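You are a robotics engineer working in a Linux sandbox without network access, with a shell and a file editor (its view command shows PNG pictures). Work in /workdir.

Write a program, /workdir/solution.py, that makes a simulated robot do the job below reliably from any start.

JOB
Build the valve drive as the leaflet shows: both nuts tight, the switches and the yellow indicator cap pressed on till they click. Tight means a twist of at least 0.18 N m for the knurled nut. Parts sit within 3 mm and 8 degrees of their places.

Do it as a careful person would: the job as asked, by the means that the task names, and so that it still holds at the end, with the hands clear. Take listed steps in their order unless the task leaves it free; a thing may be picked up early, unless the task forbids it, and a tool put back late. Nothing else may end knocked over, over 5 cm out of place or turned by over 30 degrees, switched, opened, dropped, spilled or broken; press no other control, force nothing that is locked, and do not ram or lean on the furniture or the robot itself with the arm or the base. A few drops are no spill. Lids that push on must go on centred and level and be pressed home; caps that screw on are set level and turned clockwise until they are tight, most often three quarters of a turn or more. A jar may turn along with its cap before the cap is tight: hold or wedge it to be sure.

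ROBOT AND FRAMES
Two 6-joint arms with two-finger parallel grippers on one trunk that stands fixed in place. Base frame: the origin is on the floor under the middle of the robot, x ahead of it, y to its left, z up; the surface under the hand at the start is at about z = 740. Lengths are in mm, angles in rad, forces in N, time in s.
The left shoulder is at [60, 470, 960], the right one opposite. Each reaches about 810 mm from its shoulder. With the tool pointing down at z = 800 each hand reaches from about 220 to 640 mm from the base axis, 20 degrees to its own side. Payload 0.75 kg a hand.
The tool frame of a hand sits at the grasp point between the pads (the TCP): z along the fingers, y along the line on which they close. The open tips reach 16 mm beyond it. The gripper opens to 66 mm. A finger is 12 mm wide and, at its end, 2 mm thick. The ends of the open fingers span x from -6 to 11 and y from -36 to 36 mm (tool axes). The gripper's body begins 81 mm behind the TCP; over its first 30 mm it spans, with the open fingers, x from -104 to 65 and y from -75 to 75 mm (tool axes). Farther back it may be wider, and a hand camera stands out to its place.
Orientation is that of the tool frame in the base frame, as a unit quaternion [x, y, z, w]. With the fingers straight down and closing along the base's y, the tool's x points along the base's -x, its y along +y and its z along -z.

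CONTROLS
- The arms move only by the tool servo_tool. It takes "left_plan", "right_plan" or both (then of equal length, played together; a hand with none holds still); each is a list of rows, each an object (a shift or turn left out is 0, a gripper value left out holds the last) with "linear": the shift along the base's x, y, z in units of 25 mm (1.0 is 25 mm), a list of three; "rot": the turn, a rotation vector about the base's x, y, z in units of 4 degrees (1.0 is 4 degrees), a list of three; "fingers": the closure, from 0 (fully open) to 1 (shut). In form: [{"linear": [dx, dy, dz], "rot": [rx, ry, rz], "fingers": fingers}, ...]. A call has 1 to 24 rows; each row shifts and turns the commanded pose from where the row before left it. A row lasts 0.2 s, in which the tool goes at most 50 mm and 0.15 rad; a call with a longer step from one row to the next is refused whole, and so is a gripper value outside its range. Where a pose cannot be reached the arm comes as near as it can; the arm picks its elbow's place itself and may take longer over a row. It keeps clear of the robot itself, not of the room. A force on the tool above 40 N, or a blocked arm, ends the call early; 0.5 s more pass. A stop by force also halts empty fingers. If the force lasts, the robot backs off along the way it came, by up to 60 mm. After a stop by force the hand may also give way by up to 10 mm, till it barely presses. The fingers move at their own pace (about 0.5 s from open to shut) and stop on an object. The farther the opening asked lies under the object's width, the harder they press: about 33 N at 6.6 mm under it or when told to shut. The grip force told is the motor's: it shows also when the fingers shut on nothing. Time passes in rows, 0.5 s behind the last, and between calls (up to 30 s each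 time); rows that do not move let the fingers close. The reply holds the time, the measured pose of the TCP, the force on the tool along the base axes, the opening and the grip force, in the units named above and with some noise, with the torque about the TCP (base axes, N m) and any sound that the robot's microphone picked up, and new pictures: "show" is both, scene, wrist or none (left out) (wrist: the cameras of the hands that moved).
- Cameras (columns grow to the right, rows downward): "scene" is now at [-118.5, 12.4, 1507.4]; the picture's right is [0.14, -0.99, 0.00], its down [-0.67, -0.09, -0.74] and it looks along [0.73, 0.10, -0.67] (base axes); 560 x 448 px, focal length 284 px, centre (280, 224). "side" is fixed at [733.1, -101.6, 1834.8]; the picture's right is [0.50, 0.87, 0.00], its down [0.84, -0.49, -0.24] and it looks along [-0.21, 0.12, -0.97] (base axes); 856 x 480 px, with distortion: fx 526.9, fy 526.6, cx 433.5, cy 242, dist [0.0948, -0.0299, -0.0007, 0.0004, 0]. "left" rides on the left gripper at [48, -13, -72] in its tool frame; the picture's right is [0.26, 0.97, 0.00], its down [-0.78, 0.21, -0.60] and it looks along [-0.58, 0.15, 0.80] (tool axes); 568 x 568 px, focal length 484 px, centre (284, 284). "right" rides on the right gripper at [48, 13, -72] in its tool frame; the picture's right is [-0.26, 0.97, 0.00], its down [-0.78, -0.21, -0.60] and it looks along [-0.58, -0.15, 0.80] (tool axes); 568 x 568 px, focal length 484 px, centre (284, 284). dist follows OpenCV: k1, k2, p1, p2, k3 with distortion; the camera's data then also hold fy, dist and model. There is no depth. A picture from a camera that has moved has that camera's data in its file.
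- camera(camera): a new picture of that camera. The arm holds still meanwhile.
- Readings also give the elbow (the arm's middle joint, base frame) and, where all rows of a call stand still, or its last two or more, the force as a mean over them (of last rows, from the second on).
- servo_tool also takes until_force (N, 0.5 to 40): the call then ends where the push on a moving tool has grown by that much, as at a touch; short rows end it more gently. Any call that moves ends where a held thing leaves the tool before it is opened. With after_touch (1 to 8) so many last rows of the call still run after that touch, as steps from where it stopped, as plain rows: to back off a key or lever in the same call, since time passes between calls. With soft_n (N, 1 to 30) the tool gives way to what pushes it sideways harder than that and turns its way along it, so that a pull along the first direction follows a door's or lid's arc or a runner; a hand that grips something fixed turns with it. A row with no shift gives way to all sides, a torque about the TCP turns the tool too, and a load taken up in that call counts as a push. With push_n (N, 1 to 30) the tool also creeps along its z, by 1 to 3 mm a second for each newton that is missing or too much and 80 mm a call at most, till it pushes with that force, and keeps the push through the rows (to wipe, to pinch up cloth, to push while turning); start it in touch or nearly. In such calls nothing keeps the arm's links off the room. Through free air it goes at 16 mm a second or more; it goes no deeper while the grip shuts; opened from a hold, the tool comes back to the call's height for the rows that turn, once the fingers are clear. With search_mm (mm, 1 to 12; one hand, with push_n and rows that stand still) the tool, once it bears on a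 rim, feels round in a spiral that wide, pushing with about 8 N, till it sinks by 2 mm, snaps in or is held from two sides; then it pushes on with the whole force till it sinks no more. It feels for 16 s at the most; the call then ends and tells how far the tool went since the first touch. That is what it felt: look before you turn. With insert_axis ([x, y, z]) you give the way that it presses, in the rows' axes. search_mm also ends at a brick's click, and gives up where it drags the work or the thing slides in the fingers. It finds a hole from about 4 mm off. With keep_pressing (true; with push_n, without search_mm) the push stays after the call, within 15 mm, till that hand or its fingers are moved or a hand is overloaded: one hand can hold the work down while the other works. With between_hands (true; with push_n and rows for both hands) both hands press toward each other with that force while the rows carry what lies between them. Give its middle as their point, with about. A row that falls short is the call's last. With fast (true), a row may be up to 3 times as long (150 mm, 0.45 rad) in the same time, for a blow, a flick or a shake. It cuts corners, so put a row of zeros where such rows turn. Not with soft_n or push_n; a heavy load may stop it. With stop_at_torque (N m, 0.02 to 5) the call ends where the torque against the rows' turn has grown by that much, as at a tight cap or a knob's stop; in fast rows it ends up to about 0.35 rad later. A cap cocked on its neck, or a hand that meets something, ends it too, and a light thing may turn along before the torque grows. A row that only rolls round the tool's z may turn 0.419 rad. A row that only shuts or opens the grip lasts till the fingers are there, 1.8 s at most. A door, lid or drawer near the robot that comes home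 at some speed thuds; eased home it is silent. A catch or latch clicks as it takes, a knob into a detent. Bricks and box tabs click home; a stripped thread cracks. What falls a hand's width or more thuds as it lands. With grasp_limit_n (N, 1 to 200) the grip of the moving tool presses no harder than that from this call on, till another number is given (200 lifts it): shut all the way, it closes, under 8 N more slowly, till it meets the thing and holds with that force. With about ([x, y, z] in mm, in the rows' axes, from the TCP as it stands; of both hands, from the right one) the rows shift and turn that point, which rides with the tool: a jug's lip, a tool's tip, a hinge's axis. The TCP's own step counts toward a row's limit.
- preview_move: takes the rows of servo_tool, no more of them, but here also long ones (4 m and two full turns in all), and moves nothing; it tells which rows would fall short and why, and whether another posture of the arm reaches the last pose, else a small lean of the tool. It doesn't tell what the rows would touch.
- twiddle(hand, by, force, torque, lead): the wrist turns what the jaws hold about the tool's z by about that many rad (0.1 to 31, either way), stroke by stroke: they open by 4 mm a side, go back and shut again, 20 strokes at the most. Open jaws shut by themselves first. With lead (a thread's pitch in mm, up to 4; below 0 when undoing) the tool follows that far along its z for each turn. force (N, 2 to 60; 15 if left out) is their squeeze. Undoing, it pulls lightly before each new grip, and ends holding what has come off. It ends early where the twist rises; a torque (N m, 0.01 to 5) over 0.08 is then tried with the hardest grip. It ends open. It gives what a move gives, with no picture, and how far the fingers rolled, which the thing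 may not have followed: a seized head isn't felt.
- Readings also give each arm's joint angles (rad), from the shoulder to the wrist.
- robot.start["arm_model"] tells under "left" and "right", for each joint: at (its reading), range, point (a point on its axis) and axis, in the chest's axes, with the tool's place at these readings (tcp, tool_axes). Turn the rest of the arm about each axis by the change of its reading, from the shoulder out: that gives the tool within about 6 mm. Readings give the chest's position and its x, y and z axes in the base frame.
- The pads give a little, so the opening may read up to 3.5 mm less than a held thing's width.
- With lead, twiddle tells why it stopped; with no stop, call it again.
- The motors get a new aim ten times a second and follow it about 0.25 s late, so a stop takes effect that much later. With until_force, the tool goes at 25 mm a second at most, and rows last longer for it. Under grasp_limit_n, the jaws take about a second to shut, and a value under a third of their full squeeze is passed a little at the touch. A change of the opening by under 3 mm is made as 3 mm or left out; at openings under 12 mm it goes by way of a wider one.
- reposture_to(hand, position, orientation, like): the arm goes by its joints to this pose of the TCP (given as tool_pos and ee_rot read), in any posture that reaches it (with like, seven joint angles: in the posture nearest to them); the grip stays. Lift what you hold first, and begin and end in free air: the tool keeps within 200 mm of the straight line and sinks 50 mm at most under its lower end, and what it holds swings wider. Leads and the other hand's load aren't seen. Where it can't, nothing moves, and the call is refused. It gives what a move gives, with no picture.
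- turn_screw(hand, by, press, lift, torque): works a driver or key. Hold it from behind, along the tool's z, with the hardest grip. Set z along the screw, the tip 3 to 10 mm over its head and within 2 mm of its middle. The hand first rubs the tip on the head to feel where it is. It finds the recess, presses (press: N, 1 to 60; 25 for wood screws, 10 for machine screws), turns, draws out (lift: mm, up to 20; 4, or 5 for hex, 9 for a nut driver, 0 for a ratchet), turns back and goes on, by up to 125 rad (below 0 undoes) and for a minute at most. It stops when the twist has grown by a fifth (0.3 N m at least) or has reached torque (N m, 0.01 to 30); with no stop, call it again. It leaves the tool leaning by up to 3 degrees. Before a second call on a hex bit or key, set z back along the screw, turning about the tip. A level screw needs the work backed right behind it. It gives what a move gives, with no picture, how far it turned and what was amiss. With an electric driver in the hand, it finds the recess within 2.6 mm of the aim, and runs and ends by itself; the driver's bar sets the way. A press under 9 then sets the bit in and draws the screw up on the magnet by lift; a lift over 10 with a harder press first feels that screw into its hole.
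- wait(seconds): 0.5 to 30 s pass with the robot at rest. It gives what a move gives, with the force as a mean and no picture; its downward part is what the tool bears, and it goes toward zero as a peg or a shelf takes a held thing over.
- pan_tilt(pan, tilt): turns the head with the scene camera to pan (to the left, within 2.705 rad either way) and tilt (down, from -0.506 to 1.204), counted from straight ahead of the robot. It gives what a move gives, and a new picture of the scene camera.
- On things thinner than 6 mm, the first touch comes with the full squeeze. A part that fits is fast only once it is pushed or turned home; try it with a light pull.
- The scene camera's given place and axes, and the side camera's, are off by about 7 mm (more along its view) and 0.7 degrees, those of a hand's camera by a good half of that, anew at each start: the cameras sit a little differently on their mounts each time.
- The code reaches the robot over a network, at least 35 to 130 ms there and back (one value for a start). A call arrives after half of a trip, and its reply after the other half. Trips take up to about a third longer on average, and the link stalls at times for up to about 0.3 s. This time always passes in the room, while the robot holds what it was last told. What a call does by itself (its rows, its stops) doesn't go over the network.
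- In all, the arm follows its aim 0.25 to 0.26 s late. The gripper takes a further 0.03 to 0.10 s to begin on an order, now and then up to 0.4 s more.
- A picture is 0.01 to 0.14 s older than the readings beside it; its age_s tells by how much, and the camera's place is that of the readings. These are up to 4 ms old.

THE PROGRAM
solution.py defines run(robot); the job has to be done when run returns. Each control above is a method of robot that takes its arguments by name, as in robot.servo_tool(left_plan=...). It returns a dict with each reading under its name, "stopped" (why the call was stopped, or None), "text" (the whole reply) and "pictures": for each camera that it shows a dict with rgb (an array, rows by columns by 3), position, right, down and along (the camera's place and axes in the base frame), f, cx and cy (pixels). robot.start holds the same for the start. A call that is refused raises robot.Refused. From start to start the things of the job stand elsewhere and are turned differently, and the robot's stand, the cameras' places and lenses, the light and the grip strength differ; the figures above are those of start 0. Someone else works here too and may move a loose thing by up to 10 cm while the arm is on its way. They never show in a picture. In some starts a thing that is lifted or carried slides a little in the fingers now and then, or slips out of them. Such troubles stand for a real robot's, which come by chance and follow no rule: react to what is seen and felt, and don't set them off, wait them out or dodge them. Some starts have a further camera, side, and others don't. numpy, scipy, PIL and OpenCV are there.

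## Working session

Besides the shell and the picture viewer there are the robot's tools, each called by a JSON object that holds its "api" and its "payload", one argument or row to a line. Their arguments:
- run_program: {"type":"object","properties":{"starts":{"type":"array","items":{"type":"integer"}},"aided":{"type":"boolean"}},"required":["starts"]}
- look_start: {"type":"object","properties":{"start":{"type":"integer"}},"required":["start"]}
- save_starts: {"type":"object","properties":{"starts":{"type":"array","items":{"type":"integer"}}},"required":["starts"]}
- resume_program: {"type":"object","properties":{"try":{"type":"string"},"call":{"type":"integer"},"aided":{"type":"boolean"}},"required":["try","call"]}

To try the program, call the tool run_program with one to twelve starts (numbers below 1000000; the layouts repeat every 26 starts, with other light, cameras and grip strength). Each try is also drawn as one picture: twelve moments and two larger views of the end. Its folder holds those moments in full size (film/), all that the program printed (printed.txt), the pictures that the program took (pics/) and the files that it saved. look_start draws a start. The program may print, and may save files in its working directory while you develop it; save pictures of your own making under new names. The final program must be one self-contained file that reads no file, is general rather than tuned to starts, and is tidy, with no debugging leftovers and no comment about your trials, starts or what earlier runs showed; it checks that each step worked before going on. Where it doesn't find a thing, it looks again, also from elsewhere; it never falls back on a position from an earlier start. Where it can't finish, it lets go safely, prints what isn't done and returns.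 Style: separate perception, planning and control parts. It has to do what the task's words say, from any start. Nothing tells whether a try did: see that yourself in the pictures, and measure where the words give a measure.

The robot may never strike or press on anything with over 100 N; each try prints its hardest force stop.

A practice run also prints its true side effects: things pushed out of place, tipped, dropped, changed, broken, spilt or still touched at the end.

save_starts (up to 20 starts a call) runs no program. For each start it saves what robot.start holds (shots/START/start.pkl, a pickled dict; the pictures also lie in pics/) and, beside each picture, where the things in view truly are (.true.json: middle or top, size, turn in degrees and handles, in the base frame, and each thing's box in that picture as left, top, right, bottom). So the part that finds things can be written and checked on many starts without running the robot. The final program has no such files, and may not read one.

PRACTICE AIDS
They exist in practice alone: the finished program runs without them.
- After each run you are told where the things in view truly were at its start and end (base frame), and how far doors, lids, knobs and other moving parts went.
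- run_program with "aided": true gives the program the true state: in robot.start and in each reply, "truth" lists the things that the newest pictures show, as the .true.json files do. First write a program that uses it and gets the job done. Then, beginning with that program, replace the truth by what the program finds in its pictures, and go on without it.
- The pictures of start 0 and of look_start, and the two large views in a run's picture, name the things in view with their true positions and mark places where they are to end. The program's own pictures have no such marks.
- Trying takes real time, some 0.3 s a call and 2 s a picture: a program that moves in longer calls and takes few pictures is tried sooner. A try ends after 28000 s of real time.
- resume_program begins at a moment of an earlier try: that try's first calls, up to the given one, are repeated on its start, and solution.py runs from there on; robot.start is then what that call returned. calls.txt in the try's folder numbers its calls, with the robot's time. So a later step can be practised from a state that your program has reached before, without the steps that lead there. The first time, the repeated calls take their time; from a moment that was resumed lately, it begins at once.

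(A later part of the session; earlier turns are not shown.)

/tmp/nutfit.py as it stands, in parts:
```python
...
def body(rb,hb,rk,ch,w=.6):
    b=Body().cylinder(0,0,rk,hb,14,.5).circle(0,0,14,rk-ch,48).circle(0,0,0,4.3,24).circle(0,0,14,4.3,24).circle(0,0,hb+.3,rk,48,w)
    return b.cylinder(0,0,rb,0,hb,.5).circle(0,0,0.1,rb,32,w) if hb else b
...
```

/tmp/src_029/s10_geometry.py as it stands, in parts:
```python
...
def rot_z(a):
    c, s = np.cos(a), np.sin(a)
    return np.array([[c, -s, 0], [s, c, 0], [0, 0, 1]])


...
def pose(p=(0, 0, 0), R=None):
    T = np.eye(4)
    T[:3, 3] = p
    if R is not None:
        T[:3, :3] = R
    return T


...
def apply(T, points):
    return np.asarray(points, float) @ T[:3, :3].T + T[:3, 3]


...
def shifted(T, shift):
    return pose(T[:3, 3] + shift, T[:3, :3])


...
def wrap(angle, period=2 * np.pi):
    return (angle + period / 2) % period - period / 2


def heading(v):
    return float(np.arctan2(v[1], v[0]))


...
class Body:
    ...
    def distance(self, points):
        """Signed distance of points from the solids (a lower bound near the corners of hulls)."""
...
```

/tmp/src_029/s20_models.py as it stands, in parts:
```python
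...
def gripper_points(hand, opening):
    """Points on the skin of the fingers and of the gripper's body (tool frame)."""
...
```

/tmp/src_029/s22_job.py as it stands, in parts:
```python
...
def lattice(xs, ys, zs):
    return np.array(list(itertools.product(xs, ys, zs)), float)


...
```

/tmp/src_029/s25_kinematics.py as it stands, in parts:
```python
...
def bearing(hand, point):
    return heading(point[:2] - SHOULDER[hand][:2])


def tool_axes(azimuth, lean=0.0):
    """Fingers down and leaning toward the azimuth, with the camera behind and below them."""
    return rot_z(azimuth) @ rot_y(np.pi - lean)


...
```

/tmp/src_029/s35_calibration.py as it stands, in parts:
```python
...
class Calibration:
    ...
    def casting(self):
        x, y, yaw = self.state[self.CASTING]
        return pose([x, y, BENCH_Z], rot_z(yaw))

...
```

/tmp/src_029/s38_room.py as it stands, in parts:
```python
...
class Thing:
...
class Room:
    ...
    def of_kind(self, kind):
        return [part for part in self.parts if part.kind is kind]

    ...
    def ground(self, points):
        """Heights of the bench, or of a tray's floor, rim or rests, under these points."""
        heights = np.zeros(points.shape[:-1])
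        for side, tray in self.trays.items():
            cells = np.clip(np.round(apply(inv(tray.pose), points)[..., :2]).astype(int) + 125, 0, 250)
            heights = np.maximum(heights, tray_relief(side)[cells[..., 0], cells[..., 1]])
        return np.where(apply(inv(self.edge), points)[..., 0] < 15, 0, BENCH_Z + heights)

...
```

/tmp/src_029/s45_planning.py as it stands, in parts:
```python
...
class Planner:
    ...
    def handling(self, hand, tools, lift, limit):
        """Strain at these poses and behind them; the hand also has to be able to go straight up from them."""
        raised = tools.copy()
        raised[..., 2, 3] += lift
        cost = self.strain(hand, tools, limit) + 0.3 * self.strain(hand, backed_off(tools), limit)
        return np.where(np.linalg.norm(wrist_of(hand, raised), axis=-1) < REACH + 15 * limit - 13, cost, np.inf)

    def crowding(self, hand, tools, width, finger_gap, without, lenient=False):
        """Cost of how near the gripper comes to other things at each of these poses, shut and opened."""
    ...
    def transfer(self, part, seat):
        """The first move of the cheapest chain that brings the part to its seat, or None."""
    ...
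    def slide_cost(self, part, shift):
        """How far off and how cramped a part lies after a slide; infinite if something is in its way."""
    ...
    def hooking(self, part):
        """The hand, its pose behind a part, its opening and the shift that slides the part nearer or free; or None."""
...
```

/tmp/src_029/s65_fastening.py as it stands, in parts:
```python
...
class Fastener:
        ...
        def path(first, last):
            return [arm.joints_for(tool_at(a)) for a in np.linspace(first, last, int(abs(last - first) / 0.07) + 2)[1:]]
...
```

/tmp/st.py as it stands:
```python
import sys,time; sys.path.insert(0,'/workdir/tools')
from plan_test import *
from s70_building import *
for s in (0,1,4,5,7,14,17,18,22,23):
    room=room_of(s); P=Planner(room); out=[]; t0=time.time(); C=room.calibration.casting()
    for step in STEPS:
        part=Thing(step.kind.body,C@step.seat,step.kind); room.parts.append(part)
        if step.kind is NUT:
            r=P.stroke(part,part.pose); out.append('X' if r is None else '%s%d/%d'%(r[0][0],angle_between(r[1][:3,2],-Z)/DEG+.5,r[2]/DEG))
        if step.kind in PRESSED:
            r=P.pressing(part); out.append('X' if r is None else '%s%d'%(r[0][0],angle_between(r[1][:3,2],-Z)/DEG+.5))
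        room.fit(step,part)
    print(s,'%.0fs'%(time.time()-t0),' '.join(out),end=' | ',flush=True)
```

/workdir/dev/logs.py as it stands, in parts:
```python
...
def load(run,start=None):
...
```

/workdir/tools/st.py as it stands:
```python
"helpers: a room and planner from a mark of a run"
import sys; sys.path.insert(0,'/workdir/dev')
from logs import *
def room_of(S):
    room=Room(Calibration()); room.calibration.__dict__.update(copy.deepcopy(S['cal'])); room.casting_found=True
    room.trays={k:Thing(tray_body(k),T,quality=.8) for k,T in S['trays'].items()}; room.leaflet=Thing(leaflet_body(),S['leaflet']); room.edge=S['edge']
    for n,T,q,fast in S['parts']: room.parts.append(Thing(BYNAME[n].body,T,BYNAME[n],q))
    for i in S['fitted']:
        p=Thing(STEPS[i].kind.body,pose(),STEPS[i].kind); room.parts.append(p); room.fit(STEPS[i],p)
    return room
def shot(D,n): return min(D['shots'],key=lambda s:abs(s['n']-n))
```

```bash
cd /workdir; cat src/s45_planning.py
```

```text
from s42_spotting import *  # LINK

# =====================================================================================
# Planning: grasps, chains of regrasps, routes and viewpoints
# =====================================================================================

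PICK_GAP, RELEASE_GAP, STROKE_GAP = 4.5, 3.0, 5.0        # between an opened finger and the part
HOOK_GAP = 9.0                           # between a part and the fingers that come down behind it
OVERHEAD = 22.0                          # between a part that is brought over the casting and its guide
LOOK_BACK = 42.0                         # from a grasp to the pose that looks at it
ROLL_STROKES = (22, 19, 16, 11)          # of the pads that roll a nut down
ROLL_OPENING = 29.0
AMPLE_STROKE = 30 * DEG                  # in a shorter one, the pads may only rock from a corner of the nut onto a flat
TOPPLE = 58 * DEG                        # a gear let go on its edge at this tilt falls flat
LENIENT = 1.22                           # limit of strain for a move that is under way
REGRASP = 3.0                            # cost of one more move, in units of strain


def grasp_at(point, azimuth, lean, ahead=4.3):
    """The leaning tool pose whose fingertips reach down to a point, and this far past it."""
    R = tool_axes(azimuth, lean)
    past = ahead * np.clip(lean / (45 * DEG), -1, 1) * rot_z(azimuth) @ X
    return pose(point + past + 5 * abs(np.sin(lean)) * Z - R @ TIP, R)


class Grasps:
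    """All grasps of a kind of part: tool poses in its frame, by grasp and by symmetric copy."""

    def __init__(self, kind, tumbled):
        count = kind.copies or 36
        copies = np.array([pose(R=rot_z(2 * np.pi * i / count)) for i in range(count)])
        leans = range(-100, 101, 5) if kind is SWITCH else range(-32, 57, 4)
        depths = (4.3, 0.0) if tumbled or kind is SWITCH else (4.3,)
        rows = []
        for order, (azimuths, width, points) in enumerate(kind.holds):
            makeshift = order > 0 and not kind.copies
            for azimuth, lean, (rank, point), ahead in itertools.product(azimuths, leans, enumerate(points), depths):
                cost = (lean / 35) ** 2 + 0.5 * rank + 0.4 * (ahead == 0) + 1.5 * makeshift
                rows.append((grasp_at(point, azimuth * DEG, lean * DEG, ahead), width, cost))
            # A part that has tumbled is gripped round its waist, from any side.
            waist = width if kind.copies else round(2 * kind.body.cylinders[:, 2].max())
            for azimuth, lean, ahead in itertools.product(azimuths, range(-180, 180, 8), depths * (tumbled and not makeshift)):
                R = tool_axes(azimuth * DEG, lean * DEG)
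                rows.append((pose(kind.centre + points[0][1] * Y - R @ (TIP - ahead * Z), R), waist, 2.5 + (ahead == 0)))
        body_points = gripper_points("left", 0)[1]
        rows = [(copies @ T, *rest) for T, *rest in rows if kind.body.distance(apply(T, body_points)).min() > 8]
        self.poses, self.widths, self.costs = map(np.array, zip(*rows))


grasps_of = functools.lru_cache(None)(Grasps)


def backed_off(tools, distance=LOOK_BACK, upward=1.0):
    """Tool poses moved away from a part: backward, and by this much of that upward."""
    way = upward * Z - tools[..., :3, 2]
    tools = tools.copy()
    tools[..., :3, 3] += distance * way / np.maximum(np.linalg.norm(way, axis=-1, keepdims=True), 1e-6)
    return tools


def centred(in_hand, planned):
    """Where closing fingers bring a part: the grasp's errors across the fingers are squeezed out."""
    error = gap(in_hand, planned)
    centre = apply(in_hand, apply(inv(planned), TIP))
    T = turned(in_hand, -error[3:] * [1, 0, 1], centre)
    return shifted(T, -centre[1] * Y)


def laid_flat(kind, T):
    """Pose T turned about the part's lowest corner till it lies level; the plate turns about its length only."""
    corners = apply(T, kind.body.corners())
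    up = unit(Z - T[2, 0] * T[:3, 0]) if kind is TOP_PLATE else Z
    return turned(T, shortest_turn(T[:3, 2], up), corners[np.argmin(corners[:, 2])])


def toppled(kind, T):
    """The pose in which a part comes to rest when it is let go at pose T."""
    falls = kind in GEARS and abs(angle_between(T[:3, 2], Z) - TOPPLE) < DEG
    return laid_flat(kind, T) if falls or (kind is TOP_PLATE and abs(T[2, 1]) > DEG) else T


def as_held(kind, in_hand, T):
    """A resting pose, for the plate rolled so that fingers that hold it askew stay level. It falls flat when let go."""
    roll = wrap(np.arctan2(in_hand[1, 2], in_hand[1, 1]), np.pi)
    if kind is not TOP_PLATE or abs(roll) < 4 * DEG:
        return T
    return shifted(T, 26 * abs(np.sin(roll)) * Z) @ pose(R=rot_x(-roll))


def guises(part):
    """The poses that a part may be gripped as having, since the closing fingers tilt it a little."""
    poses = [part.pose]
    if 2 * DEG < angle_between(part.pose[:3, 2], Z) < 16 * DEG:
        poses.append(laid_flat(part.kind, part.pose))
    if part.kind is TOP_PLATE and part.pose[2, 3] > BENCH_Z + TRAY_FLOOR + 6.5:
        poses += [part.pose @ pose(R=rot_x(tilt * DEG)) for tilt in (6, -6)]
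    return poses


class Transfer:
    """One hand takes the part with a grasp and sets it down, on its seat or on the bench."""

    def __init__(self, hand, width, grasp, goal, seated):
        self.hand, self.width, self.grasp, self.goal, self.seated = hand, width, grasp, goal, seated
        self.slant = pose()              # of the pose that the part is taken to have, from the one it has

    def tool(self, part):
        return part.pose @ self.slant @ self.grasp


class Planner:
    def __init__(self, room):
        self.room = room
        self.shunned = []                # (hand, tool pose) at which something has gone wrong

    def strain(self, hand, tools, limit=1.0):
        cost = strain(hand, tools, self.room.calibration.offsets(hand), limit)
        for T in (T for shunned_hand, T in self.shunned if shunned_hand == hand):
            near = np.linalg.norm(tools[..., :3, 3] - T[:3, 3], axis=-1) < 12
            cost = cost + 2.0 * (near & ((tools[..., :3, :3] * T[:3, :3]).sum((-1, -2)) > 1 + 2 * np.cos(20 * DEG)))
        return cost

    def handling(self, hand, tools, lift, limit):
        """Strain at these poses and behind them; the hand also has to be able to go straight up from them."""
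        raised = tools.copy()
        raised[..., 2, 3] += lift
        cost = self.strain(hand, tools, limit) + 0.3 * self.strain(hand, backed_off(tools), limit)
        return np.where(np.linalg.norm(wrist_of(hand, raised), axis=-1) < REACH + 15 * limit - 13, cost, np.inf)

    def crowding(self, hand, tools, width, finger_gap, without, lenient=False):
        """Cost of how near the gripper comes to other things at each of these poses, shut and opened."""
        closing = np.vstack([gripper_points(hand, width + share * finger_gap)[0] for share in (0, 1)])
        fingers = np.vstack([gripper_points(hand, width + 2 * finger_gap)[0], closing[closing[:, 2] > 5]])
        by_fingers = self.room.clearance(spread_out(tools, fingers), without).min(-1)
        by_body = self.room.clearance(spread_out(tools, gripper_points(hand, width)[1]), without).min(-1)
        cost = (np.maximum(5 - by_fingers, 0) / 2.2) ** 2 + (np.maximum(18 - by_body, 0) / 7) ** 2
        return np.where((by_fingers > 0.6 - lenient) & (by_body > 6 - 2 * lenient), cost, np.inf)

    def efforts(self, hand, part, T, limit, finger_gap=None):
        """Cost of each grasp on the part at pose T; without a finger gap, other things are ignored."""
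        grasps = grasps_of(part.kind, part.tumbled)
        tools = T @ grasps.poses
        tips = (spread_out(tools, TIP + np.array([-5 * X, 5 * X]))[..., 2].min(-1)
                - np.abs(tools[..., 2, 1]) * (grasps.widths[:, None] / 2 + PICK_GAP))
        floor = min(self.room.floor(apply(T, part.kind.centre)), apply(T, part.corners)[:, 2].min() + 0.5)
        above = (tips > floor + 0.3) & (tools[..., 2, 2] < -0.45)
        lowest = spread_out(tools[above], OUTERMOST)[..., 2].min(-1) - BENCH_Z - TRAY_FLOOR
        cost = np.full(above.shape, np.inf)
        cost[above] = (self.handling(hand, tools[above], self.room.lift(part, T, OVERHEAD), limit)
                       + np.where(lowest < 7, np.inf, (np.maximum(20 - lowest, 0) / 8) ** 2))
        if finger_gap is not None:
            for width in np.unique(grasps.widths):
                chosen = np.isfinite(cost) & (grasps.widths == width)[:, None]
                cost[chosen] += self.crowding(hand, tools[chosen], width, finger_gap, part)
        return cost

    def free_spots(self, part, margin):
        """Points of the bench among and before the trays, how much room each has, and that area's sides."""
        room = self.room
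        known = [*room.trays.values(), Thing(room.assembly, room.calibration.casting())]
        corners = np.vstack([apply(thing.pose, thing.corners) for thing in known])
        before = apply(room.edge, apply(inv(room.edge), corners) * [0, 1, 1] + 50 * X)
        outline = ConvexHull(np.vstack([corners, before])[:, :2])
        grid = lattice(*(np.arange(a, b, 14) for a, b in zip(outline.min_bound, outline.max_bound)), [BENCH_Z])
        grid = grid[(grid[:, :2] @ outline.equations[:, :2].T + outline.equations[:, 2]).max(-1) < -6]
        room_left = room.clearance(np.stack([grid + z * Z for z in (7, 20, 35)]), part).min(0)
        return grid[room_left > margin], room_left[room_left > margin], outline.equations

    def resting_poses(self, part):
        """Poses in which the part could be set down, within reach of either hand or both."""
        kind = part.kind
        if kind is TOP_PLATE:
            return self.plate_rests(part)
        lies = kind.lies if part.tumbled or kind in (WHEEL, SWITCH) else kind.lies[:1]
        lies = [lie for lie in lies if lie[2, 2] > -0.95 and abs(lie[2, 0]) < (0.9 if kind is SWITCH else 2)]
        if part.tumbled and kind in GEARS:
            down = rot_y(-TOPPLE) @ -Z
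            lies.append(lying(down, kind.centre, ((kind.body.corners() - kind.centre) @ down).max() - 1))
        extent = max(np.linalg.norm(apply(lie, part.corners)[:, :2], axis=1).max() for lie in lies)
        grid, room_left, _ = self.free_spots(part, min(extent + 7, FAR - 1))
        reach = np.array([np.linalg.norm(grid[:, :2] - SHOULDER[hand][:2], axis=1) for hand in HANDS])
        merits = room_left - np.maximum(reach.min(0) - 480, 0) / 10 - np.maximum(330 - grid[:, 0], 0) / 10
        merits = merits - np.maximum(np.vstack([reach.max(0) - 600, reach - 450]), 0) / 10
        poses = []
        for which in (0, 1, 2, 0, 0, 1, 2, 0, 0, 0, 0, 0, 0, 0)[:14 if len(lies) == 1 else 9]:
            if np.isfinite(merits).any():
                spot = grid[np.argmax(merits[which])]
                merits[:, np.linalg.norm(grid - spot, axis=1) < 50] = -np.inf
                poses += [pose([*spot[:2], self.room.floor(spot)], rot_z(yaw)) @ lie for lie in lies
                          for yaw in np.arange(12 if kind.copies or lie[2, 2] < 0.9 else 1) * np.pi / 6]
        return poses

    def plate_rests(self, plate):
        """Poses in which both long edges of the plate lie firmly on the bench, a tray or its rims."""
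        room = self.room
        grid, _, sides = self.free_spots(plate, -FAR)
        poses = np.array([pose(spot, rot_z(yaw)) for spot in grid for yaw in np.arange(12) * np.pi / 12])
        ends = spread_out(poses, lattice((-110, 110), (-26, 26), [0]))[..., :2]
        poses = poses[(ends @ sides[:, :2].T + sides[:, 2]).max((1, 2)) < 70]
        for xs, ys, least in ((range(-100, 101, 50), [0], 27), (range(-110, 111, 11), range(-26, 27, 13), 7)):
            footprints = spread_out(poses, lattice(xs, ys, [TRAY_RIM]))
            poses = poses[room.clearance(footprints, plate, *room.trays.values()).min(-1) > least]
        xs, slopes, rests = np.arange(-114, 115, 2.0), np.arange(-6, 7) * 0.5 * DEG, {}
        underside = lattice(xs, (-20, 20, -30, -10, 0, 10, 30), [0]).reshape(len(xs), -1, 3)
        for T in np.random.default_rng(0).permutation(poses):
            cell = tuple(np.round(np.r_[T[:2, 3] / 45, 10 * T[:2, 0]]))
            if cell in rests:
                continue
            lifts = room.ground(apply(T, underside)) - slopes[:, None, None] * xs[:, None]
            best = np.argmin(lifts.max((1, 2)))
            touching = lifts[best, :, :2] > lifts[best].max() - 0.7
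            if all(touching[np.abs(xs - middle) < 46].any(0).all() for middle in (-61, 61)):
                rests[cell] = pose([*T[:2, 3], lifts[best].max()], T[:3, :3] @ rot_y(-slopes[best]))
        return [T @ pose(R=rot_z(turn)) for T in rests.values() for turn in (0, np.pi)]

    def transfer(self, part, seat):
        """The first move of the cheapest chain that brings the part to its seat, or None."""
        actual = part.pose
        for taken_as in guises(part):
            part.pose = taken_as
            move = self._first_move(part, seat)
            part.pose = actual
            if move:
                move.slant = inv(actual) @ taken_as
                if part.kind is TOP_PLATE:       # which is held by its edges, and keeps its tilt between the fingers
                    move.slant, move.grasp = pose(), move.slant @ move.grasp
                return move
        return None

    def _first_move(self, part, seat):
        best = self._chain(part, [part.pose, seat], 1.0)
        within_reach = any(np.isfinite(self.efforts(hand, part, part.pose, 1.13)).any() for hand in HANDS)
        if within_reach and (best is None or best[0] > 2 * REGRASP):
            poses = [part.pose, seat] + self.resting_poses(part)
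            best = self._chain(part, poses, 1.0) or self._chain(part, poses, 1.13)

    def _chain(self, part, poses, limit):
        """Cost and first move of the cheapest way from pose 0 to pose 1; collisions are tested only as needed."""
        grasps, exact = grasps_of(part.kind, part.tumbled), {}
        starts = poses[:2] + [toppled(part.kind, T) for T in poses[2:]]

        def costs(T, hand, finger_gap=None):
            return self.efforts(hand, part, T, limit, finger_gap).astype(np.float32)

        def table(places):
            return np.array([[costs(T, hand).min(1) + grasps.costs / 2 for hand in HANDS] for T in places], np.float32)
        leave = table(poses)
        take = np.array([row if T is start else table([start])[0] for row, T, start in zip(leave, poses, starts)])
        leave[1] += grasps.costs / 2
        moves = np.array([(leave + row).min((1, 2)) for row in take]) + REGRASP
        while True:
            onward = np.where(np.arange(len(poses)) == 1, 0, np.inf)
            for _ in range(5):
                onward = np.minimum(onward, (moves + onward).min(1))
            if not np.isfinite(onward[0]):
                return None
            legs, a = [], 0
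            while a != 1:
                b = int(np.argmin(moves[a] + onward))
                legs.append((a, b, *np.unravel_index(np.argmin(take[a] + leave[b]), take[a].shape)))
                a = b
            untested = {(i, h) for a, b, h, _ in legs for i in (a, b) if (i, h) not in exact}
            if not untested:
                _, b, h, index = legs[0]
                taken, left = (grasps.poses[index, np.argmin(exact[i, h][index])] for i in (0, b))
                return onward[0], Transfer(HANDS[h], grasps.widths[index], taken, poses[b] @ left @ inv(taken), b == 1)
            for i, h in untested:
                exact[i, h] = costs(poses[i], HANDS[h], RELEASE_GAP if i == 1 else PICK_GAP)
                leave[i, h] = exact[i, h].min(1) + grasps.costs / (1 + (i != 1))
                take[i, h] = leave[i, h] if starts[i] is poses[i] else take[i, h]
                moves[i], moves[:, i] = ((rows + row).min((1, 2)) + REGRASP for rows, row in ((leave, take[i]), (take, leave[i])))

    def slide_cost(self, part, shift):
        """How far off and how cramped a part lies after a slide; infinite if something is in its way."""
        before, after = (min(norm((at - SHOULDER[hand])[:2]) for hand in HANDS) for at in (part.middle, part.middle + shift))
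        far = max(after - 500, 0) / 8
        if part.kind is TOP_PLATE:
            return far if after < before else np.inf
        skin = apply(part.pose, np.vstack([part.corners, part.body.points[::3]]))
        gaps = self.room.clearance(skin + np.linspace(0, 1, 9)[:, None, None] * shift, part).min(1)
        on_bench = apply(inv(self.room.edge), part.middle + shift)[0] > part.kind.radius + 15
        return far + max(15 - gaps[-1], 0) / 2 if on_bench and gaps.min() > min(gaps[0], 2) - 0.7 else np.inf

    def hooking(self, part):
        """The hand, its pose behind a part, its opening and the shift that slides the part nearer or free; or None."""
        options, corners = [], apply(part.pose, part.corners)
        opening = round(min(0.6 * part.kind.radius, 50))
        for turn, length in itertools.product(range(90, 450, 180 if part.kind is TOP_PLATE else 30), (40, 28, 16)):
            back = rot_z(heading(part.pose[:3, 0]) + turn * DEG) @ X
            outcome = self.slide_cost(part, (HOOK_GAP - length) * back)
            behind = part.middle + (((corners - part.middle) @ back).max() + HOOK_GAP + 2) * back
            for aside in (0, -1, 1) if np.isfinite(outcome) else ():
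                place = behind + aside * opening / 2 * np.cross(Z, back)
                track = lattice(range(-length - 8, 9, 2), (-opening / 2, opening / 2), [0]) @ rot_z(-heading(back))
                place[2], heights = self.room.ground(place + track).max(), np.arange(4, 24)
                inside = apply(inv(part.pose), place - 14 * back + heights[:, None] * Z)
                catch = heights[part.body.distance(inside) < 0]
                for hand, lean in itertools.product(HANDS, range(8, 53, 6)) if len(catch) else ():
                    azimuth = bearing(hand, place)
                    R = tool_axes(azimuth + wrap(heading(back) - azimuth, np.pi), lean * DEG)
                    T = pose(place + (1.5 + 5 * np.sin(lean * DEG)) * Z - R @ TIP, R)
                    tools = np.array([shifted(T, -share * length * back) for share in (0, 0.5, 1)])
                    cost = self.handling(hand, tools, 30, 1.0).max()
                    fingers = apply(inv(part.pose) @ T, gripper_points(hand, opening)[0])
                    if np.isfinite(cost) and part.body.distance(fingers).min() > 1:
                        cost += 0.3 * self.crowding(hand, tools, opening, 0, part).max() + (lean / 30) ** 2
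                        cost += outcome + 1.5 * max(7 - catch.max(), 0) + 0.3 * abs(aside)
                        options.append((cost, (hand, T, opening, -length * back)))
        return cheapest(options)

    def can_grip(self, hand, tool, width, finger_gap, part):
        crowding = self.crowding(hand, tool[None], width, finger_gap, part, True)[0]
        return bool(np.isfinite(self.strain(hand, tool, LENIENT) + crowding))

    def placement(self, hand, part, in_hand, width, goals, finger_gap):
        """Of these poses for a held part and their symmetric copies, the easiest one, or None."""
        copies = part.kind.copies or 72
        goals = np.array([goal @ pose(R=rot_z(2 * np.pi * i / copies)) for goal in goals for i in range(copies)])
        tools = goals @ inv(in_hand)
        cost = self.handling(hand, tools, self.room.lift(part, goals[0], OVERHEAD), LENIENT)
        tips = spread_out(tools, TIP + np.array([-Y, Y]) * width / 2)[..., 2].min(-1)
        cost[(tools[:, 2, 2] > -0.35) | (tips < BENCH_Z - 1)] = np.inf
        easiest = [i for i in np.argsort(cost)[:150] if np.isfinite(cost[i])]
        if not easiest:
            return None
        cost = cost[easiest] + self.crowding(hand, tools[easiest], width, finger_gap, part, True)
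        return goals[easiest[np.argmin(cost)]] if np.isfinite(cost.min()) else None

    def stroke(self, nut, place, longest=300 * DEG):
        """The hand, grasp, clockwise angle and opening of the best stroke for screwing a nut down, or None."""
        best = self._stroke(nut, place, longest, STROKE_GAP, 1.0, 1.0)
        if best is None or best[2] < AMPLE_STROKE:
            best = self._stroke(nut, place, AMPLE_STROKE, RELEASE_GAP, 1.33, 0.4) or best
        return best

    def _stroke(self, nut, place, longest, finger_gap, limit, care):
        count, best = 240, (0.0, None)
        most = round(longest / (2 * np.pi) * count) + 1
        for hand, lean in itertools.product(HANDS, range(0, 69, 4)):
            grasp = grasp_at((4.0 if lean < 14 else 5.0) * Z, 0, lean * DEG)
            grasps = np.array([pose(R=rot_z(-2 * np.pi * i / count)) for i in range(count)]) @ grasp
            tools = place @ grasps
            cost = care * np.maximum(self.strain(hand, tools, limit), 0.5 * self.strain(hand, backed_off(tools), LENIENT))
            easy = cost < 2.4
            if min(easy.sum(), most) * (1 - lean / 130) <= best[0]:
                continue
            cost[~easy] = np.inf
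            cost[easy] += 3 * care * self.crowding(hand, tools[easy], NUT_WIDTH, finger_gap, nut)
            for first in np.flatnonzero(cost < 3):
                run = np.roll(cost, -first)[:most]
                length = int(np.argmax(np.r_[run > 3, True]))
                merit = (length - 1) * (1 - lean / 130) / (1 + care * (0.3 * run[:length].mean() + 0.15 * run[:length].max()))
                if length > 8 and merit > best[0]:
                    best = merit, (hand, grasps[first], 2 * np.pi * (length - 1) / count, NUT_WIDTH + 2 * finger_gap)
        return best[1]

    def rolling(self, nut, place):
        """The hand, its first pose in the nut's frame and its way, to roll a nut between open pads; or None."""
        options = []
        for hand, lean, turn, length in itertools.product(HANDS, range(40, 69, 4), range(-40, 41, 8), ROLL_STROKES):
            azimuth = bearing(hand, place[:3, 3]) + turn * DEG - heading(place[:3, 0])
            R, way = tool_axes(azimuth, lean * DEG), length * rot_z(azimuth) @ X
            first = pose((2.5 + 5 * np.sin(lean * DEG)) * Z - R @ TIP, R)
            tools = place @ np.array([shifted(first, share * way) for share in (0, 0.5, 1)])
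            cost = self.strain(hand, tools, 1.1).max() + ROLL_STROKES[0] / length
            edge_rise = (length - 5 * np.cos(lean * DEG)) * np.tan((79 - lean) * DEG)      # of the pads, at the nut
            if np.isfinite(cost) and edge_rise < 9.5:
                cost += self.crowding(hand, tools, ROLL_OPENING, 5, nut).max()
                options.append((cost + ((lean - 50) / 12) ** 2 + (turn / 30) ** 2, (hand, first, way)))
        return cheapest(options)

    def pressing(self, part):
        """The hand, its pose in the part's frame and its lowest point, to press a part home from above; or None."""
        height, opening, azimuths = PRESSED[part.kind]
        options = []
        for hand, (rank, azimuth), lean in itertools.product(HANDS, enumerate(azimuths), range(-24, 49, 8)):
            R, point = tool_axes(azimuth * DEG, lean * DEG), TIP + 4.5 * np.sign(lean) * X
            T = pose(height * Z - R @ point, R)
            cost = self.handling(hand, part.pose @ T, 8, 1.0)
            if np.isfinite(cost):
                cost += self.crowding(hand, (part.pose @ T)[None], opening, 0, part)[0]
                options.append((cost + (lean / 25) ** 2 + 0.15 * rank * (part.kind is SWITCH), (hand, T, point)))
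        return cheapest(options)

    def lookout(self, hand, tool, opening):
        """A free pose behind a grasp from which to look at it, and the widest free opening there."""
        for distance, upward, wide in itertools.product((LOOK_BACK, 58, 75), (0.35, 1.0), (FULL_OPENING, opening)):
            T = backed_off(tool, distance, upward)
            skin = apply(T, np.vstack(gripper_points(hand, round(wide))))
            if np.isfinite(self.strain(hand, T)) and self.room.clearance(skin).min() > 9:
                return T, wide
        return backed_off(tool), opening

    def viewpoint(self, hand, target, distance, lean=-10 * DEG, turn=0.0, lowest=BENCH_Z + 90):
        """A free tool pose whose camera sees the target past the fingertips, as near as may be to the wish."""
        mount = nominal_mount(hand)[:3, 3]
        aim = mount + distance * unit(np.array([-0.41, -mount[1] / 110, 0.91]))
        wishes = sorted(itertools.product(range(9), (0, -1, 1, -2, 2, -3, 3)), key=lambda w: w[0] + 1.3 * abs(w[1]))
        axes = [tool_axes(bearing(hand, target) + turn + 0.3 * b, lean + 0.13 * a) for a, b in wishes]
        tools = np.array([pose(target - R @ aim, R) for R in axes])
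        points = np.vstack(gripper_points(hand, FULL_OPENING))
        for T in tools[self.strain(hand, tools) < 0.8]:
            skin = apply(T, points)
            if skin[:, 2].min() > lowest and self.room.clearance(skin).min() > 20:
                return T
        return None

    def route(self, hand, start, goal, points, without):
        """Joint angles of a way on which these points of the tool pass over everything, or None."""
        offsets = self.room.calibration.offsets(hand)

        def lowest_clearance(a, b):
            count = int(np.abs(b - a).max() / 0.03) + 2
            skin = spread_out(np.array([forward(hand, q + offsets) for q in np.linspace(a, b, count)]), points)
            return np.minimum(self.room.clearance(skin, without), skin[..., 2] - BENCH_Z - TRAY_FLOOR).min(1)

        def raised(q, height):
            T = forward(hand, q + offsets)
            wrist = wrist_of(hand, T)
            lift = (height - apply(T, TIP)[2]) / norm(wrist[:2])
            return inverse(hand, shifted(T, rot(unit(np.cross(wrist, Z)) * lift) @ wrist - wrist)) - offsets
        straight = lowest_clearance(start, goal)
        if straight.min() >= min(22, straight[0] - 1, straight[-1] - 1) and np.median(straight) >= 22:
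            return [goal]
        top = max(apply(forward(hand, q + offsets), TIP)[2] for q in (start, goal))
        for lift in (0, 20, 40, 65, 95, 130, 170, 220, 280):
            a, b = raised(start, top + lift), raised(goal, top + lift)
            if lowest_clearance(a, b).min() >= 22:
                return [a, b, goal]
        return None
```

```bash
cd /workdir; cat src/s22_job.py; cat src/s70_building.py; cat /tmp/t25.py
```

```text
from s20_models import *  # LINK

# =====================================================================================
# The job: the kinds of part, how each can be held, and the leaflet's steps
# =====================================================================================


def annulus(z, radius, bore):
    a = np.arange(36) * 2.4
    r = np.linspace(bore + 0.25 * (radius - bore), radius - 0.2 * (radius - bore), 36)
    return np.c_[r * np.cos(a), r * np.sin(a), np.full(36, z)]


def drum(top, radius, bore, bottom=0.0):
    """Points on the top, on the bottom and on the side of a round body."""
    side = annulus(0, radius + 0.2, radius + 0.2) + np.linspace(0.8 * bottom + 0.2 * top, 0.2 * bottom + 0.8 * top, 36)[:, None] * Z
    return [annulus(top, radius, bore), annulus(bottom, radius, bore), side]


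def lattice(xs, ys, zs):
    return np.array(list(itertools.product(xs, ys, zs)), float)


def lying(down, centre, height):
    """The pose on a level plane of a part whose direction down points at the plane from this height."""
    R = rot_x(np.pi) if down[2] > 0.999 else rot(shortest_turn(np.asarray(down, float), -Z))
    return pose(height * Z - R @ centre, R)


def balance(body):
    """A part's centre of mass, and the poses in which it lies firmly, from the most upright one on."""
    if body.hulls:
        corners, planes = body.hulls[0]
        centre = corners.mean(0)
        faces = [(n, ((body.corners() - centre) @ n).max()) for n in planes[:, :3]]
    else:
        _, _, radii, bottoms, tops = body.cylinders[body.cylinders[:, 1] == 0].T
        centre = np.average((bottoms + tops) / 2, weights=radii ** 2 * (tops - bottoms)) * Z
        profile = np.vstack([np.c_[side * radii, zs - centre[2]] for side in (-1, 1) for zs in (bottoms, tops)])
        hull, faces = ConvexHull(profile), []
        for (out, up, offset), ends in zip(hull.equations, profile[hull.simplices]):
            along = ends @ [-up, out]
            if out > -1e-6 and min(-along.min(), along.max()) > -0.19 * offset:
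                faces.append((np.array([out, 0, up]), -offset))
    return centre, [lying(down, centre, height) for down, height in sorted(faces, key=lambda face: face[0][2])]


class Kind:
    """A kind of part. Its frame is under its middle, with z up as it is fitted."""

    def __init__(self, name, body, side, copies, holds, face, colour, yaw_period=0.0, marks=None, reversible=False):
        self.name, self.body = name, body
        self.side = side                 # the tray that it lies on or near
        self.copies = copies             # turns about z that leave it the same; 0 for a round part
        self.holds = holds               # (azimuths, width, places for the fingertips from best to worst)
        self.face = face                 # (height, radius, bore) of its most telling round face
        self.colour = colour
        self.marks = marks or [(colour, drum(*face))]         # (colour, faces that show it); the first is searched for
        self.yaw_period = yaw_period     # of the teeth, or of the whole outline
        self.reversible = reversible     # the same either way up
        corners = body.corners()
        self.height = float(corners[:, 2].max())
        self.radius = float(np.linalg.norm(corners[:, :2], axis=1).max())
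        self.centre, self.lies = balance(body)


def all_round(width, *heights):
    return [([0], width, [(0, 0, z) for z in heights])]


def gear_kind(name, teeth, colour):
    return Kind(name, gear_body(teeth), "left", 0, all_round(11, 7.5), (5.8, teeth / 2 - 1, 3), colour,
                2 * np.pi / teeth)


def cam_kind(colour):
    azimuths = [a + turn for a in (-8, 0, 8, 57, 65, 75, 90, 105, 115, 123) for turn in (0, 180)]
    holds = [([a], 27.2 if abs(wrap(a, 180)) < 30 else 23, [(0, -2.1 * (abs(wrap(a, 180)) < 30), z) for z in (2.2, 4.8)])
             for a in azimuths]
    return Kind(colour + " cam", cam_body(), "right", 1, holds, (9, 11.5, 6.3), colour, 2 * np.pi, reversible=True)


MOTOR = Kind("motor", motor_body(), "left", 0, all_round(28, 8.5, 12) + all_round(11, 21), (29, 6, 1.5), "gold", np.pi / 6,
             [("gold", drum(29, 6, 1.5, 19)), ("steel", drum(19, 12.5, 7)[:2])])
GEARS = gear_kind("white gear", 30, "white"), gear_kind("yellow gear", 36, "yellow"), gear_kind("red gear", 42, "red")
WHEEL = Kind("output wheel", wheel_body(), "left", 0, all_round(10, 35, 46, 58), (29.8, 23, 6), "black", np.pi / 24,
             [("black", drum(29.8, 23, 6, 24))])
SLEEVE = Kind("sleeve", sleeve_body(), "left", 0, all_round(18, 30, 42), (52, 9, 5), "beige", reversible=True)
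TOP_PLATE = Kind("top plate", plate_body(), "right", 1,
                 [([0, 180], 52, [(x, 0, z) for z in (-2.5, 1.2) for x in (0, -12, 12, -26, 26)])], None, "teal",
                 marks=[("teal", [lattice(range(-83, -26, 4), (-19.5, -14.7), [PLATE])])])
NUT = Kind("nut", nut_body(), "right", 0, all_round(26, 3.5, 7), (14, 12.3, 4.6), "brass",
           marks=[("brass", drum(14, 12.3, 4.6, 4.1))])
SWITCH = Kind("switch", switch_body(), "right", 2, [([0], 12, [(0, 0, 8)]), ([90], 28, [(0, 0, z) for z in (8, 3, -2)])],
              (18.8, 3.5, 0), "dark",
              marks=[("faint orange", [lattice((-2, 0, 2), (-1, 1), [18.8])]
                      + [lattice((-2.5, -1, 1, 2.5), [y], [17.9]) for y in (-2.45, 2.45)]),
                     ("dark", [np.vstack([lattice((-10, -7, 7, 10), (-5.7, 5.7), (4, 7, 12)),
                                          lattice((-11, -8, 8, 11), (-3, 3), (0, 16.7))])])])
CAMS = cam_kind("green"), cam_kind("orange")
CAP = Kind("indicator cap", cap_body(), "right", 2, [(range(0, 180, 15), 26, [(0, 0, 3.5), (0, 0, 6.5)])],
           (15, 11.5, 0), "yellow", np.pi)


class Step:
    """One part of the leaflet: its seat on the casting, and the heights at which it meets a guide."""

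    def __init__(self, kind, x, y, z, *entries, proud=0.0):
        self.kind, self.seat, self.entries = kind, pose([x, y, z]), entries
        self.rest = shifted(self.seat, proud * Z)      # where it lies till it is screwed or pressed home

    def holds(self, T):
        """Whether a part at this pose (casting's frame) is in its place, fastened or not."""
        yaw = wrap(heading(T[:3, 0]), 2 * np.pi / self.kind.copies) if self.kind.copies else 0.0
        return (norm(T[:2, 3] - self.seat[:2, 3]) < 4 and self.seat[2, 3] - 4 < T[2, 3] < self.rest[2, 3] + 2.5
                and angle_between(T[:3, 2], Z) < 5 * DEG and abs(yaw) < 5.5 * DEG)


PLATE_Z = DECK + 52
PLATE_TOP = PLATE_Z + PLATE
SHAFT_TOP = 110.5
THREAD_PITCH, NUT_WIDTH = 1.25, 24.5
STEPS = ([Step(MOTOR, MOTOR_X, 0, DECK, RING_TOP)]
         + [Step(gear, x, 0, z, PIN_TOP + 1) for gear, x, z in zip(GEARS, PIN_X, SHOULDERS)]
         + [Step(WHEEL, BUSH_X, 0, SHAFT_TOP - 69, BUSH_TOP)]
         + [Step(SLEEVE, x, 0, DECK, POST_TOP) for x in POST_X]
         + [Step(TOP_PLATE, 0, 0, PLATE_Z, SHAFT_TOP, POST_TOP)]
         + [Step(NUT, x, 0, PLATE_TOP, POST_TOP, proud=7.2) for x in POST_X]
         + [Step(SWITCH, SWITCH_X, y, PLATE_TOP, PLATE_Z + 13, proud=1.7) for y in (-SWITCH_Y, SWITCH_Y)]
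         + [Step(cam, BUSH_X, 0, PLATE_TOP + 9 * i, SHAFT_TOP) for i, cam in enumerate(CAMS)]
         + [Step(CAP, BUSH_X, 0, SHAFT_TOP - 8.2, SHAFT_TOP, proud=2.0)])
KINDS = list(dict.fromkeys(step.kind for step in STEPS))

# Parts that click home: the height of the face to press on, the fingers' opening, and the fingers' azimuths.
PRESSED = {SWITCH: (16.7, 14.0, [a + turn for a in (90, 78, 102, 66, 114) for turn in (0, 180)]),
           CAP: (15.0, 6.0, range(0, 360, 15))}
from s65_fastening import *  # LINK

# =====================================================================================
# The job, step by step
# =====================================================================================

MOST_MOVES = 20          # for one step of the leaflet


class Builder:
    def __init__(self, robot):
        self.room = Room(Calibration())
        self.planner = Planner(self.room)
        self.arms = both_arms(robot, self.planner)
        self.eyes = Eyes(robot, self.arms, self.planner)
        self.handler, self.fastener = Handler(self.eyes), Fastener(self.eyes)

    def candidates(self, step):
        """The parts that could serve for the step, the nearest to its seat first."""
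        room, kind = self.room, step.kind
        if kind in room.lost or not room.of_kind(kind):
            self.eyes.find(kind)
        if not room.of_kind(kind):
            raise Setback("the %s was not found" % kind.name)
        return sorted(room.of_kind(kind), key=lambda part: norm(room.on_casting(part.pose)[:3, 3] - step.seat[:3, 3]))

    def bring(self, step, parts):
        """Move one of the parts onto the step's seat, or to where a better grasp can be had."""
        if self.handler.misses >= 3 and step.kind is not TOP_PLATE and self.handler.drag(parts[0]):
            return
        for part in parts:
            transfer = self.planner.transfer(part, self.room.calibration.casting() @ step.rest)
            if transfer:
                break
        else:
            if self.handler.drag(parts[0]):
                return
            self.room.lose(parts[0])
            raise Setback("no hand can bring the %s to its seat" % step.kind.name)
        log("transfer", transfer.hand, transfer.seated, "lean", angle_between(transfer.tool(part)[:3, 2], -Z) / DEG, part.middle)  # LINK
        arm = self.handler.pick(part, transfer)
        if not transfer.seated:
            self.handler.set_down(arm, [transfer.goal])
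            return
        self.handler.put_on(arm, step)
        if part.kind in PRESSED:
            self.fastener.press_held(arm)
        self.handler.release(arm, RELEASE_GAP)
        part.pose = self.room.calibration.casting() @ (step.seat if part.fast else step.rest)

    def advance(self, step):
        """Make the next move of a step; True once the step is seen to be done."""
        room, parts = self.room, self.candidates(step)
        part, place = parts[0], room.on_casting(parts[0].pose)
        if not part.threaded:
            if not step.holds(place):
                self.bring(step, parts)
                return False
            if not self.eyes.check_on_casting(part, step):
                raise Setback("the %s is not in its place" % part.kind.name)
        if part.kind is NUT and not part.fast:
            self.fastener.tighten(step, part)
        elif part.kind in PRESSED and not part.fast:
            self.fastener.press(step, part)
        else:
            room.fit(step, part)
        return step in room.fitted

    def carry_out(self, step):
        reason, upset = "the %s does not stay in its place" % step.kind.name, False
        log("==", step.kind.name)  # LINK
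        for _ in range(MOST_MOVES):
            try:
                self.handler.free_hands()
                if upset:
                    upset = False
                    self.eyes.relocate_casting()
                if self.advance(step):
                    return
            except Setback as setback:
                reason, upset = str(setback), True
                log("SETBACK", reason)  # LINK
        raise Setback(reason)

    def withdraw(self):
        """Leave both hands empty and clear of the work."""
        for _ in range(3):
            try:
                self.handler.free_hands()
                for arm in self.arms.values():
                    self.eyes.park(arm)
                return
            except Setback as setback:
                print("While withdrawing:", setback)

    def build(self):
        try:
            self.eyes.survey()
            for step in STEPS:
                self.carry_out(step)
        except Setback as setback:
            print("Stopped:", setback)
        finally:
            self.withdraw()
        undone = [step.kind.name for step in STEPS if step not in self.room.fitted]
        print("Not done: " + ", ".join(undone) if undone else "The valve drive is built.")


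def run(robot):
    Builder(robot).build()
import sys; sys.path.insert(0,'/workdir/tools')
from st import *
D=load(29,129); print(sorted(D['marks']))
for m in (183,213,224,239):
    room=room_of(D['marks'][m]); P=Planner(room)
    if not room.of_kind(TOP_PLATE):
        sh=shot(D,m-1); T=[T for n,T in sh['parts'] if n=='top plate']; 
        if not T: print(m,'none'); continue
        room.parts.append(Thing(TOP_PLATE.body,T[0],TOP_PLATE,.8))
    part=room.of_kind(TOP_PLATE)[0]; print(m,part.pose[:3,3],heading(part.pose[:3,0])/DEG,part.pose[2,:2], 'tray',apply(inv(room.trays['right'].pose),part.pose[:3,3]))
    corners=apply(part.pose,part.corners); opening=50
    for turn in (90,270):
        back=rot_z(heading(part.pose[:3,0])+turn*DEG)@X
        if not np.isfinite(P.slide_cost(part,-31*back)): continue
        for aside in (-3,-2,-1,0,1,2,3):
            length=40
            place=part.middle+(((corners-part.middle)@back).max()+HOOK_GAP+2)*back+aside*25*np.cross(Z,back)
            track=lattice(range(-length-8,9,2),(-25,25),[0])@rot_z(-heading(back))
            place[2],heights=room.ground(place+track).max(),np.arange(4,24)
            inside=apply(inv(part.pose),place-14*back+heights[:,None]*Z); catch=heights[part.body.distance(inside)<0]
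            out=[]
            for lean in range(8,53,6):
                az=bearing('right',place); R=tool_axes(az+wrap(heading(back)-az,np.pi),lean*DEG); T=pose(place+(1.5+5*np.sin(lean*DEG))*Z-R@TIP,R)
                tools=np.array([shifted(T,-s*length*back) for s in (0,.5,1)])
                out.append('%.1f/%.1f'%(P.handling('right',tools,30,1.0).max(),P.crowding('right',tools,50,0,part).max()))
            print(' ',aside,place.round(),catch,out[3:])
    t=P.transfer(part,room.calibration.casting()@STEPS[7].rest); print(' transfer',t and apply(t.grasp,TIP))
```

```bash
cd /workdir; cat > /tmp/t25b.py <<'E'
import sys; sys.path.insert(0,'/workdir/tools')
from st import *
D=load(29,129); print(sorted(D['marks']))
for m in (183,213,224,239):
    room=room_of(D['marks'][m]); P=Planner(room)
    if not room.of_kind(TOP_PLATE):
        sh=shot(D,m-1); T=[T for n,T in sh['parts'] if n=='top plate']; 
        if not T: print(m,'none'); continue
        room.parts.append(Thing(TOP_PLATE.body,T[0],TOP_PLATE,.8))
    part=room.of_kind(TOP_PLATE)[0]; print(m,part.pose[:3,3],heading(part.pose[:3,0])/DEG,part.pose[2,:2], 'tray',apply(inv(room.trays['right'].pose),part.pose[:3,3]))
    corners=apply(part.pose,part.corners); opening=50
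    print('hook',P.hooking(part))
    for turn in (90,270):
        back=rot_z(heading(part.pose[:3,0])+turn*DEG)@X
        if not np.isfinite(P.slide_cost(part,-31*back)): continue
        for aside in (-3,-2,-1,0,1,2,3):
            length=40
            place=part.middle+(((corners-part.middle)@back).max()+HOOK_GAP+2)*back+aside*25*np.cross(Z,back)
            track=lattice(range(-length-8,9,2),(-25,25),[0])@rot_z(-heading(back))
            place[2],heights=room.ground(place+track).max(),np.arange(4,24)
            inside=apply(inv(part.pose),place-14*back+heights[:,None]*Z); catch=heights[part.body.distance(inside)<0]
            out=[]
            for lean in range(8,53,6):
                az=bearing('right',place); R=tool_axes(az+wrap(heading(back)-az,np.pi),lean*DEG); T=pose(place+(1.5+5*np.sin(lean*DEG))*Z-R@TIP,R)
                tools=np.array([shifted(T,-s*length*back) for s in (0,.5,1)])
                fingers = apply(inv(part.pose) @ T, gripper_points('right', opening)[0])
                out.append('%.1f/%.1f/%.1f'%(P.handling('right',tools,30,1.0).max(),P.crowding('right',tools,50,0,part).max(),part.body.distance(fingers).min()))
            print(' ',aside,place.round(),catch,out[3:])
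    t=P.transfer(part,room.calibration.casting()@STEPS[7].rest); print(' transfer',t and apply(t.grasp,TIP))
E
python3 /tmp/t25b.py; grep -n -A60 '== top plate' runs/029_start129/notes.txt | cut -c1-220 | head -90
```

```text
[40, 59, 77, 99, 120, 140, 162, 183, 207, 213, 224, 228, 239, 241]
183 [ 631.9 -167.   750.5] -58.829046721898926 [-0.1 -0.1] tray [116.7 -69.   10.5]
hook ('right', array([[  -0.7,   -0.5,    0.5,  647. ],
       [  -0.4,    0.9,    0.3, -129.1],
       [  -0.5,    0. ,   -0.8,  768.9],
       [   0. ,    0. ,    0. ,    1. ]]), 50, array([-34.2, -20.7,  -0. ]))
  -3 [ 703. -212.  740.] [4 5 6 7 8] ['inf/0.0/0.4', '0.7/0.0/-0.6', '0.6/0.0/-1.7', 'inf/0.0/-2.3', 'inf/0.1/-2.3']
  -2 [ 690. -191.  740.] [5 6 7 8 9] ['inf/0.0/-1.2', '0.3/0.0/-2.2', '0.8/0.8/-1.8', 'inf/2.8/-2.3', 'inf/inf/-2.3']
  -1 [ 677. -169.  740.] [ 7  8  9 10 11] ['inf/inf/-2.1', '0.1/inf/-1.3', '0.9/inf/-2.1', 'inf/inf/-2.4', 'inf/inf/-2.3']
  0 [ 664. -148.  749.] [4] ['inf/0.8/1.3', '0.1/1.0/1.0', '0.9/1.2/0.9', 'inf/1.5/0.9', 'inf/2.5/0.0']
  1 [ 651. -127.  749.] [4 5] ['inf/2.5/1.4', '0.1/2.5/1.2', '1.0/2.5/0.6', 'inf/2.5/-0.3', 'inf/3.7/-1.6']
  2 [ 638. -105.  749.] [4 5 6 7] ['inf/2.5/1.3', '0.1/2.5/0.3', '1.0/2.5/-0.8', 'inf/2.5/-1.9', 'inf/3.2/-2.0']
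  3 [625. -84. 749.] [4 5 6 7 8] ['inf/2.5/-0.2', '0.1/2.5/-1.3', '0.9/2.5/-2.4', 'inf/2.5/-1.6', 'inf/2.5/-2.1']
 transfer None
213 none
224 [ 639.7 -155.3  750.2] -26.56329121074051 [-0.1 -0. ] tray [126.9 -58.   10.2]
hook None
  -3 [ 724. -156.  740.] [4 5 6 7 8] ['inf/0.0/-0.5', 'inf/0.0/-1.5', 'inf/0.0/-2.2', 'inf/0.0/-1.5', 'inf/0.0/-2.4']
  -2 [ 701. -145.  740.] [ 6  7  8  9 10] ['inf/0.0/-2.2', 'inf/0.0/-1.9', 'inf/0.0/-1.3', 'inf/0.0/-2.4', 'inf/0.2/-2.3']
  -1 [ 679. -133.  740.] [ 8  9 10 11 12] ['inf/0.0/-1.1', 'inf/0.0/-1.5', 'inf/0.2/-2.3', 'inf/0.3/-2.2', 'inf/2.7/-2.3']
  0 [ 657. -122.  749.] [4 5] ['inf/2.5/1.4', 'inf/2.5/1.1', 'inf/2.5/1.0', '0.3/2.5/-0.2', '0.1/2.5/-1.4']
  1 [ 634. -111.  749.] [4 5 6 7] ['inf/0.4/1.2', '0.7/0.1/0.2', '0.0/0.1/-0.8', '0.0/0.1/-2.0', '0.2/0.3/-2.0']
  2 [ 612. -100.  749.] [5 6 7 8] ['0.7/2.5/-0.6', '0.0/2.5/-1.6', '0.0/2.5/-2.2', '0.1/2.5/-1.4', '0.4/2.7/-2.3']
  3 [590. -89. 749.] [ 6  7  8  9 10] ['0.0/0.6/-2.2', '0.0/0.7/-1.8', '0.0/0.8/-1.0', '0.2/1.0/-2.3', '0.5/2.3/-2.2']
 transfer None
239 [ 639.9 -155.4  750.2] -26.57524613847961 [-0.1 -0. ] tray [129.1 -56.1  10.2]
hook None
  -3 [ 724. -156.  740.] [4 5 6 7 8] ['inf/0.0/-0.5', 'inf/0.0/-1.5', 'inf/0.0/-2.2', 'inf/0.0/-1.5', 'inf/0.0/-2.4']
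  -2 [ 702. -145.  740.] [ 6  7  8  9 10] ['inf/0.0/-2.2', 'inf/0.0/-1.9', 'inf/0.0/-1.2', 'inf/0.0/-2.4', 'inf/0.0/-2.4']
  -1 [ 679. -134.  740.] [ 8  9 10 11 12] ['inf/0.0/-1.1', 'inf/0.0/-1.4', 'inf/0.0/-2.3', 'inf/0.1/-2.2', 'inf/2.7/-2.2']
  0 [ 657. -122.  749.] [4 5] ['inf/2.5/1.4', 'inf/2.5/1.1', 'inf/2.5/1.0', '0.3/2.5/-0.1', '0.1/2.5/-1.3']
  1 [ 635. -111.  749.] [4 5 6 7] ['inf/1.2/1.3', '0.7/1.3/0.3', '0.0/1.4/-0.8', '0.0/1.6/-2.0', '0.2/1.9/-2.1']
  2 [ 612. -100.  749.] [5 6 7 8] ['0.7/2.5/-0.6', '0.0/2.5/-1.5', '0.0/2.5/-2.2', '0.1/2.5/-1.5', '0.4/2.7/-2.4']
  3 [590. -89. 749.] [ 6  7  8  9 10] ['0.0/2.5/-2.2', '0.0/2.5/-1.9', '0.0/2.5/-1.0', '0.2/2.5/-2.4', '0.5/3.7/-2.3']
 transfer [-21.7  -0.1   4.1]
119:183 265s == top plate
120-188 277s drag right 32.00 [-34.2 -20.7  -0. ]
121-199 293s drag right 32.00 [-26.9 -29.6  -0. ]
122-207 308s SETBACK no hand can bring the top plate to its seat
123-209 312s casting 4 True 0.79 356.71 [ 0.5 -0.6 -0.8 -0.  -0.2  0.1]
124-213 319s SETBACK no hand can bring the top plate to its seat
125-215 323s casting 4 True 0.79 357.65 [-0.3  0.3 -0.4  0.  -0.1  0. ]
126-217 326s transfer right False lean 43.63 [ 638.9 -156.6  756.6]
127-219 333s look [ 1.1  1.1 -0.5  0.6 -0.6  0.1] 0.78
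128-223 338s at grasp [ 3.   0.8  3.7  0.2 -0.1 -0.6] [1.5 1.7 1.2]
129-224 340s SETBACK the fingers did not get round the top plate
130-226 344s casting 4 True 0.78 347.53 [ 0.2 -0.   0.   0.  -0.  -0. ]
131-228 351s SETBACK no hand can bring the top plate to its seat
132-230 354s casting 4 True 0.79 356.07 [ 0.2  0.  -0.2  0.  -0.   0. ]
133-232 358s transfer right False lean 43.66 [ 638.6 -156.5  756.6]
134-234 364s look [ 1.7  0.9 -0.6  0.7 -0.5  0.1] 0.76
135-238 369s at grasp [ 0.2  2.   2.4 -0.1  0.2  0.4] [3.2 5.1 5.2]
136-239 371s SETBACK the fingers did not get round the top plate
137-241 375s casting 4 True 0.79 362.82 [-0.1  0.1  0.3  0.  -0.   0. ]
138-241 375s Traceback (most recent call last):
139-  File "/workdir/dev/full.py", line 44, in go
140-    if step not in B.room.fitted: B.carry_out(step)
141-                                  ~~~~~~~~~~~^^^^^^
142-  File "/workdir/src/s70_building.py", line 78, in carry_out
143-    if self.advance(step):
144-       ~~~~~~~~~~~~^^^^^^
145-  File "/workdir/dev/full.py", line 35, in advance
146-    if len(last)>4 or sum('not found' in n for n in last): raise RuntimeError('setbacks')
147-                                                           ^^^^^^^^^^^^^^^^^^^^^^^^^^^^^^
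148-RuntimeError: setbacks
149-
```

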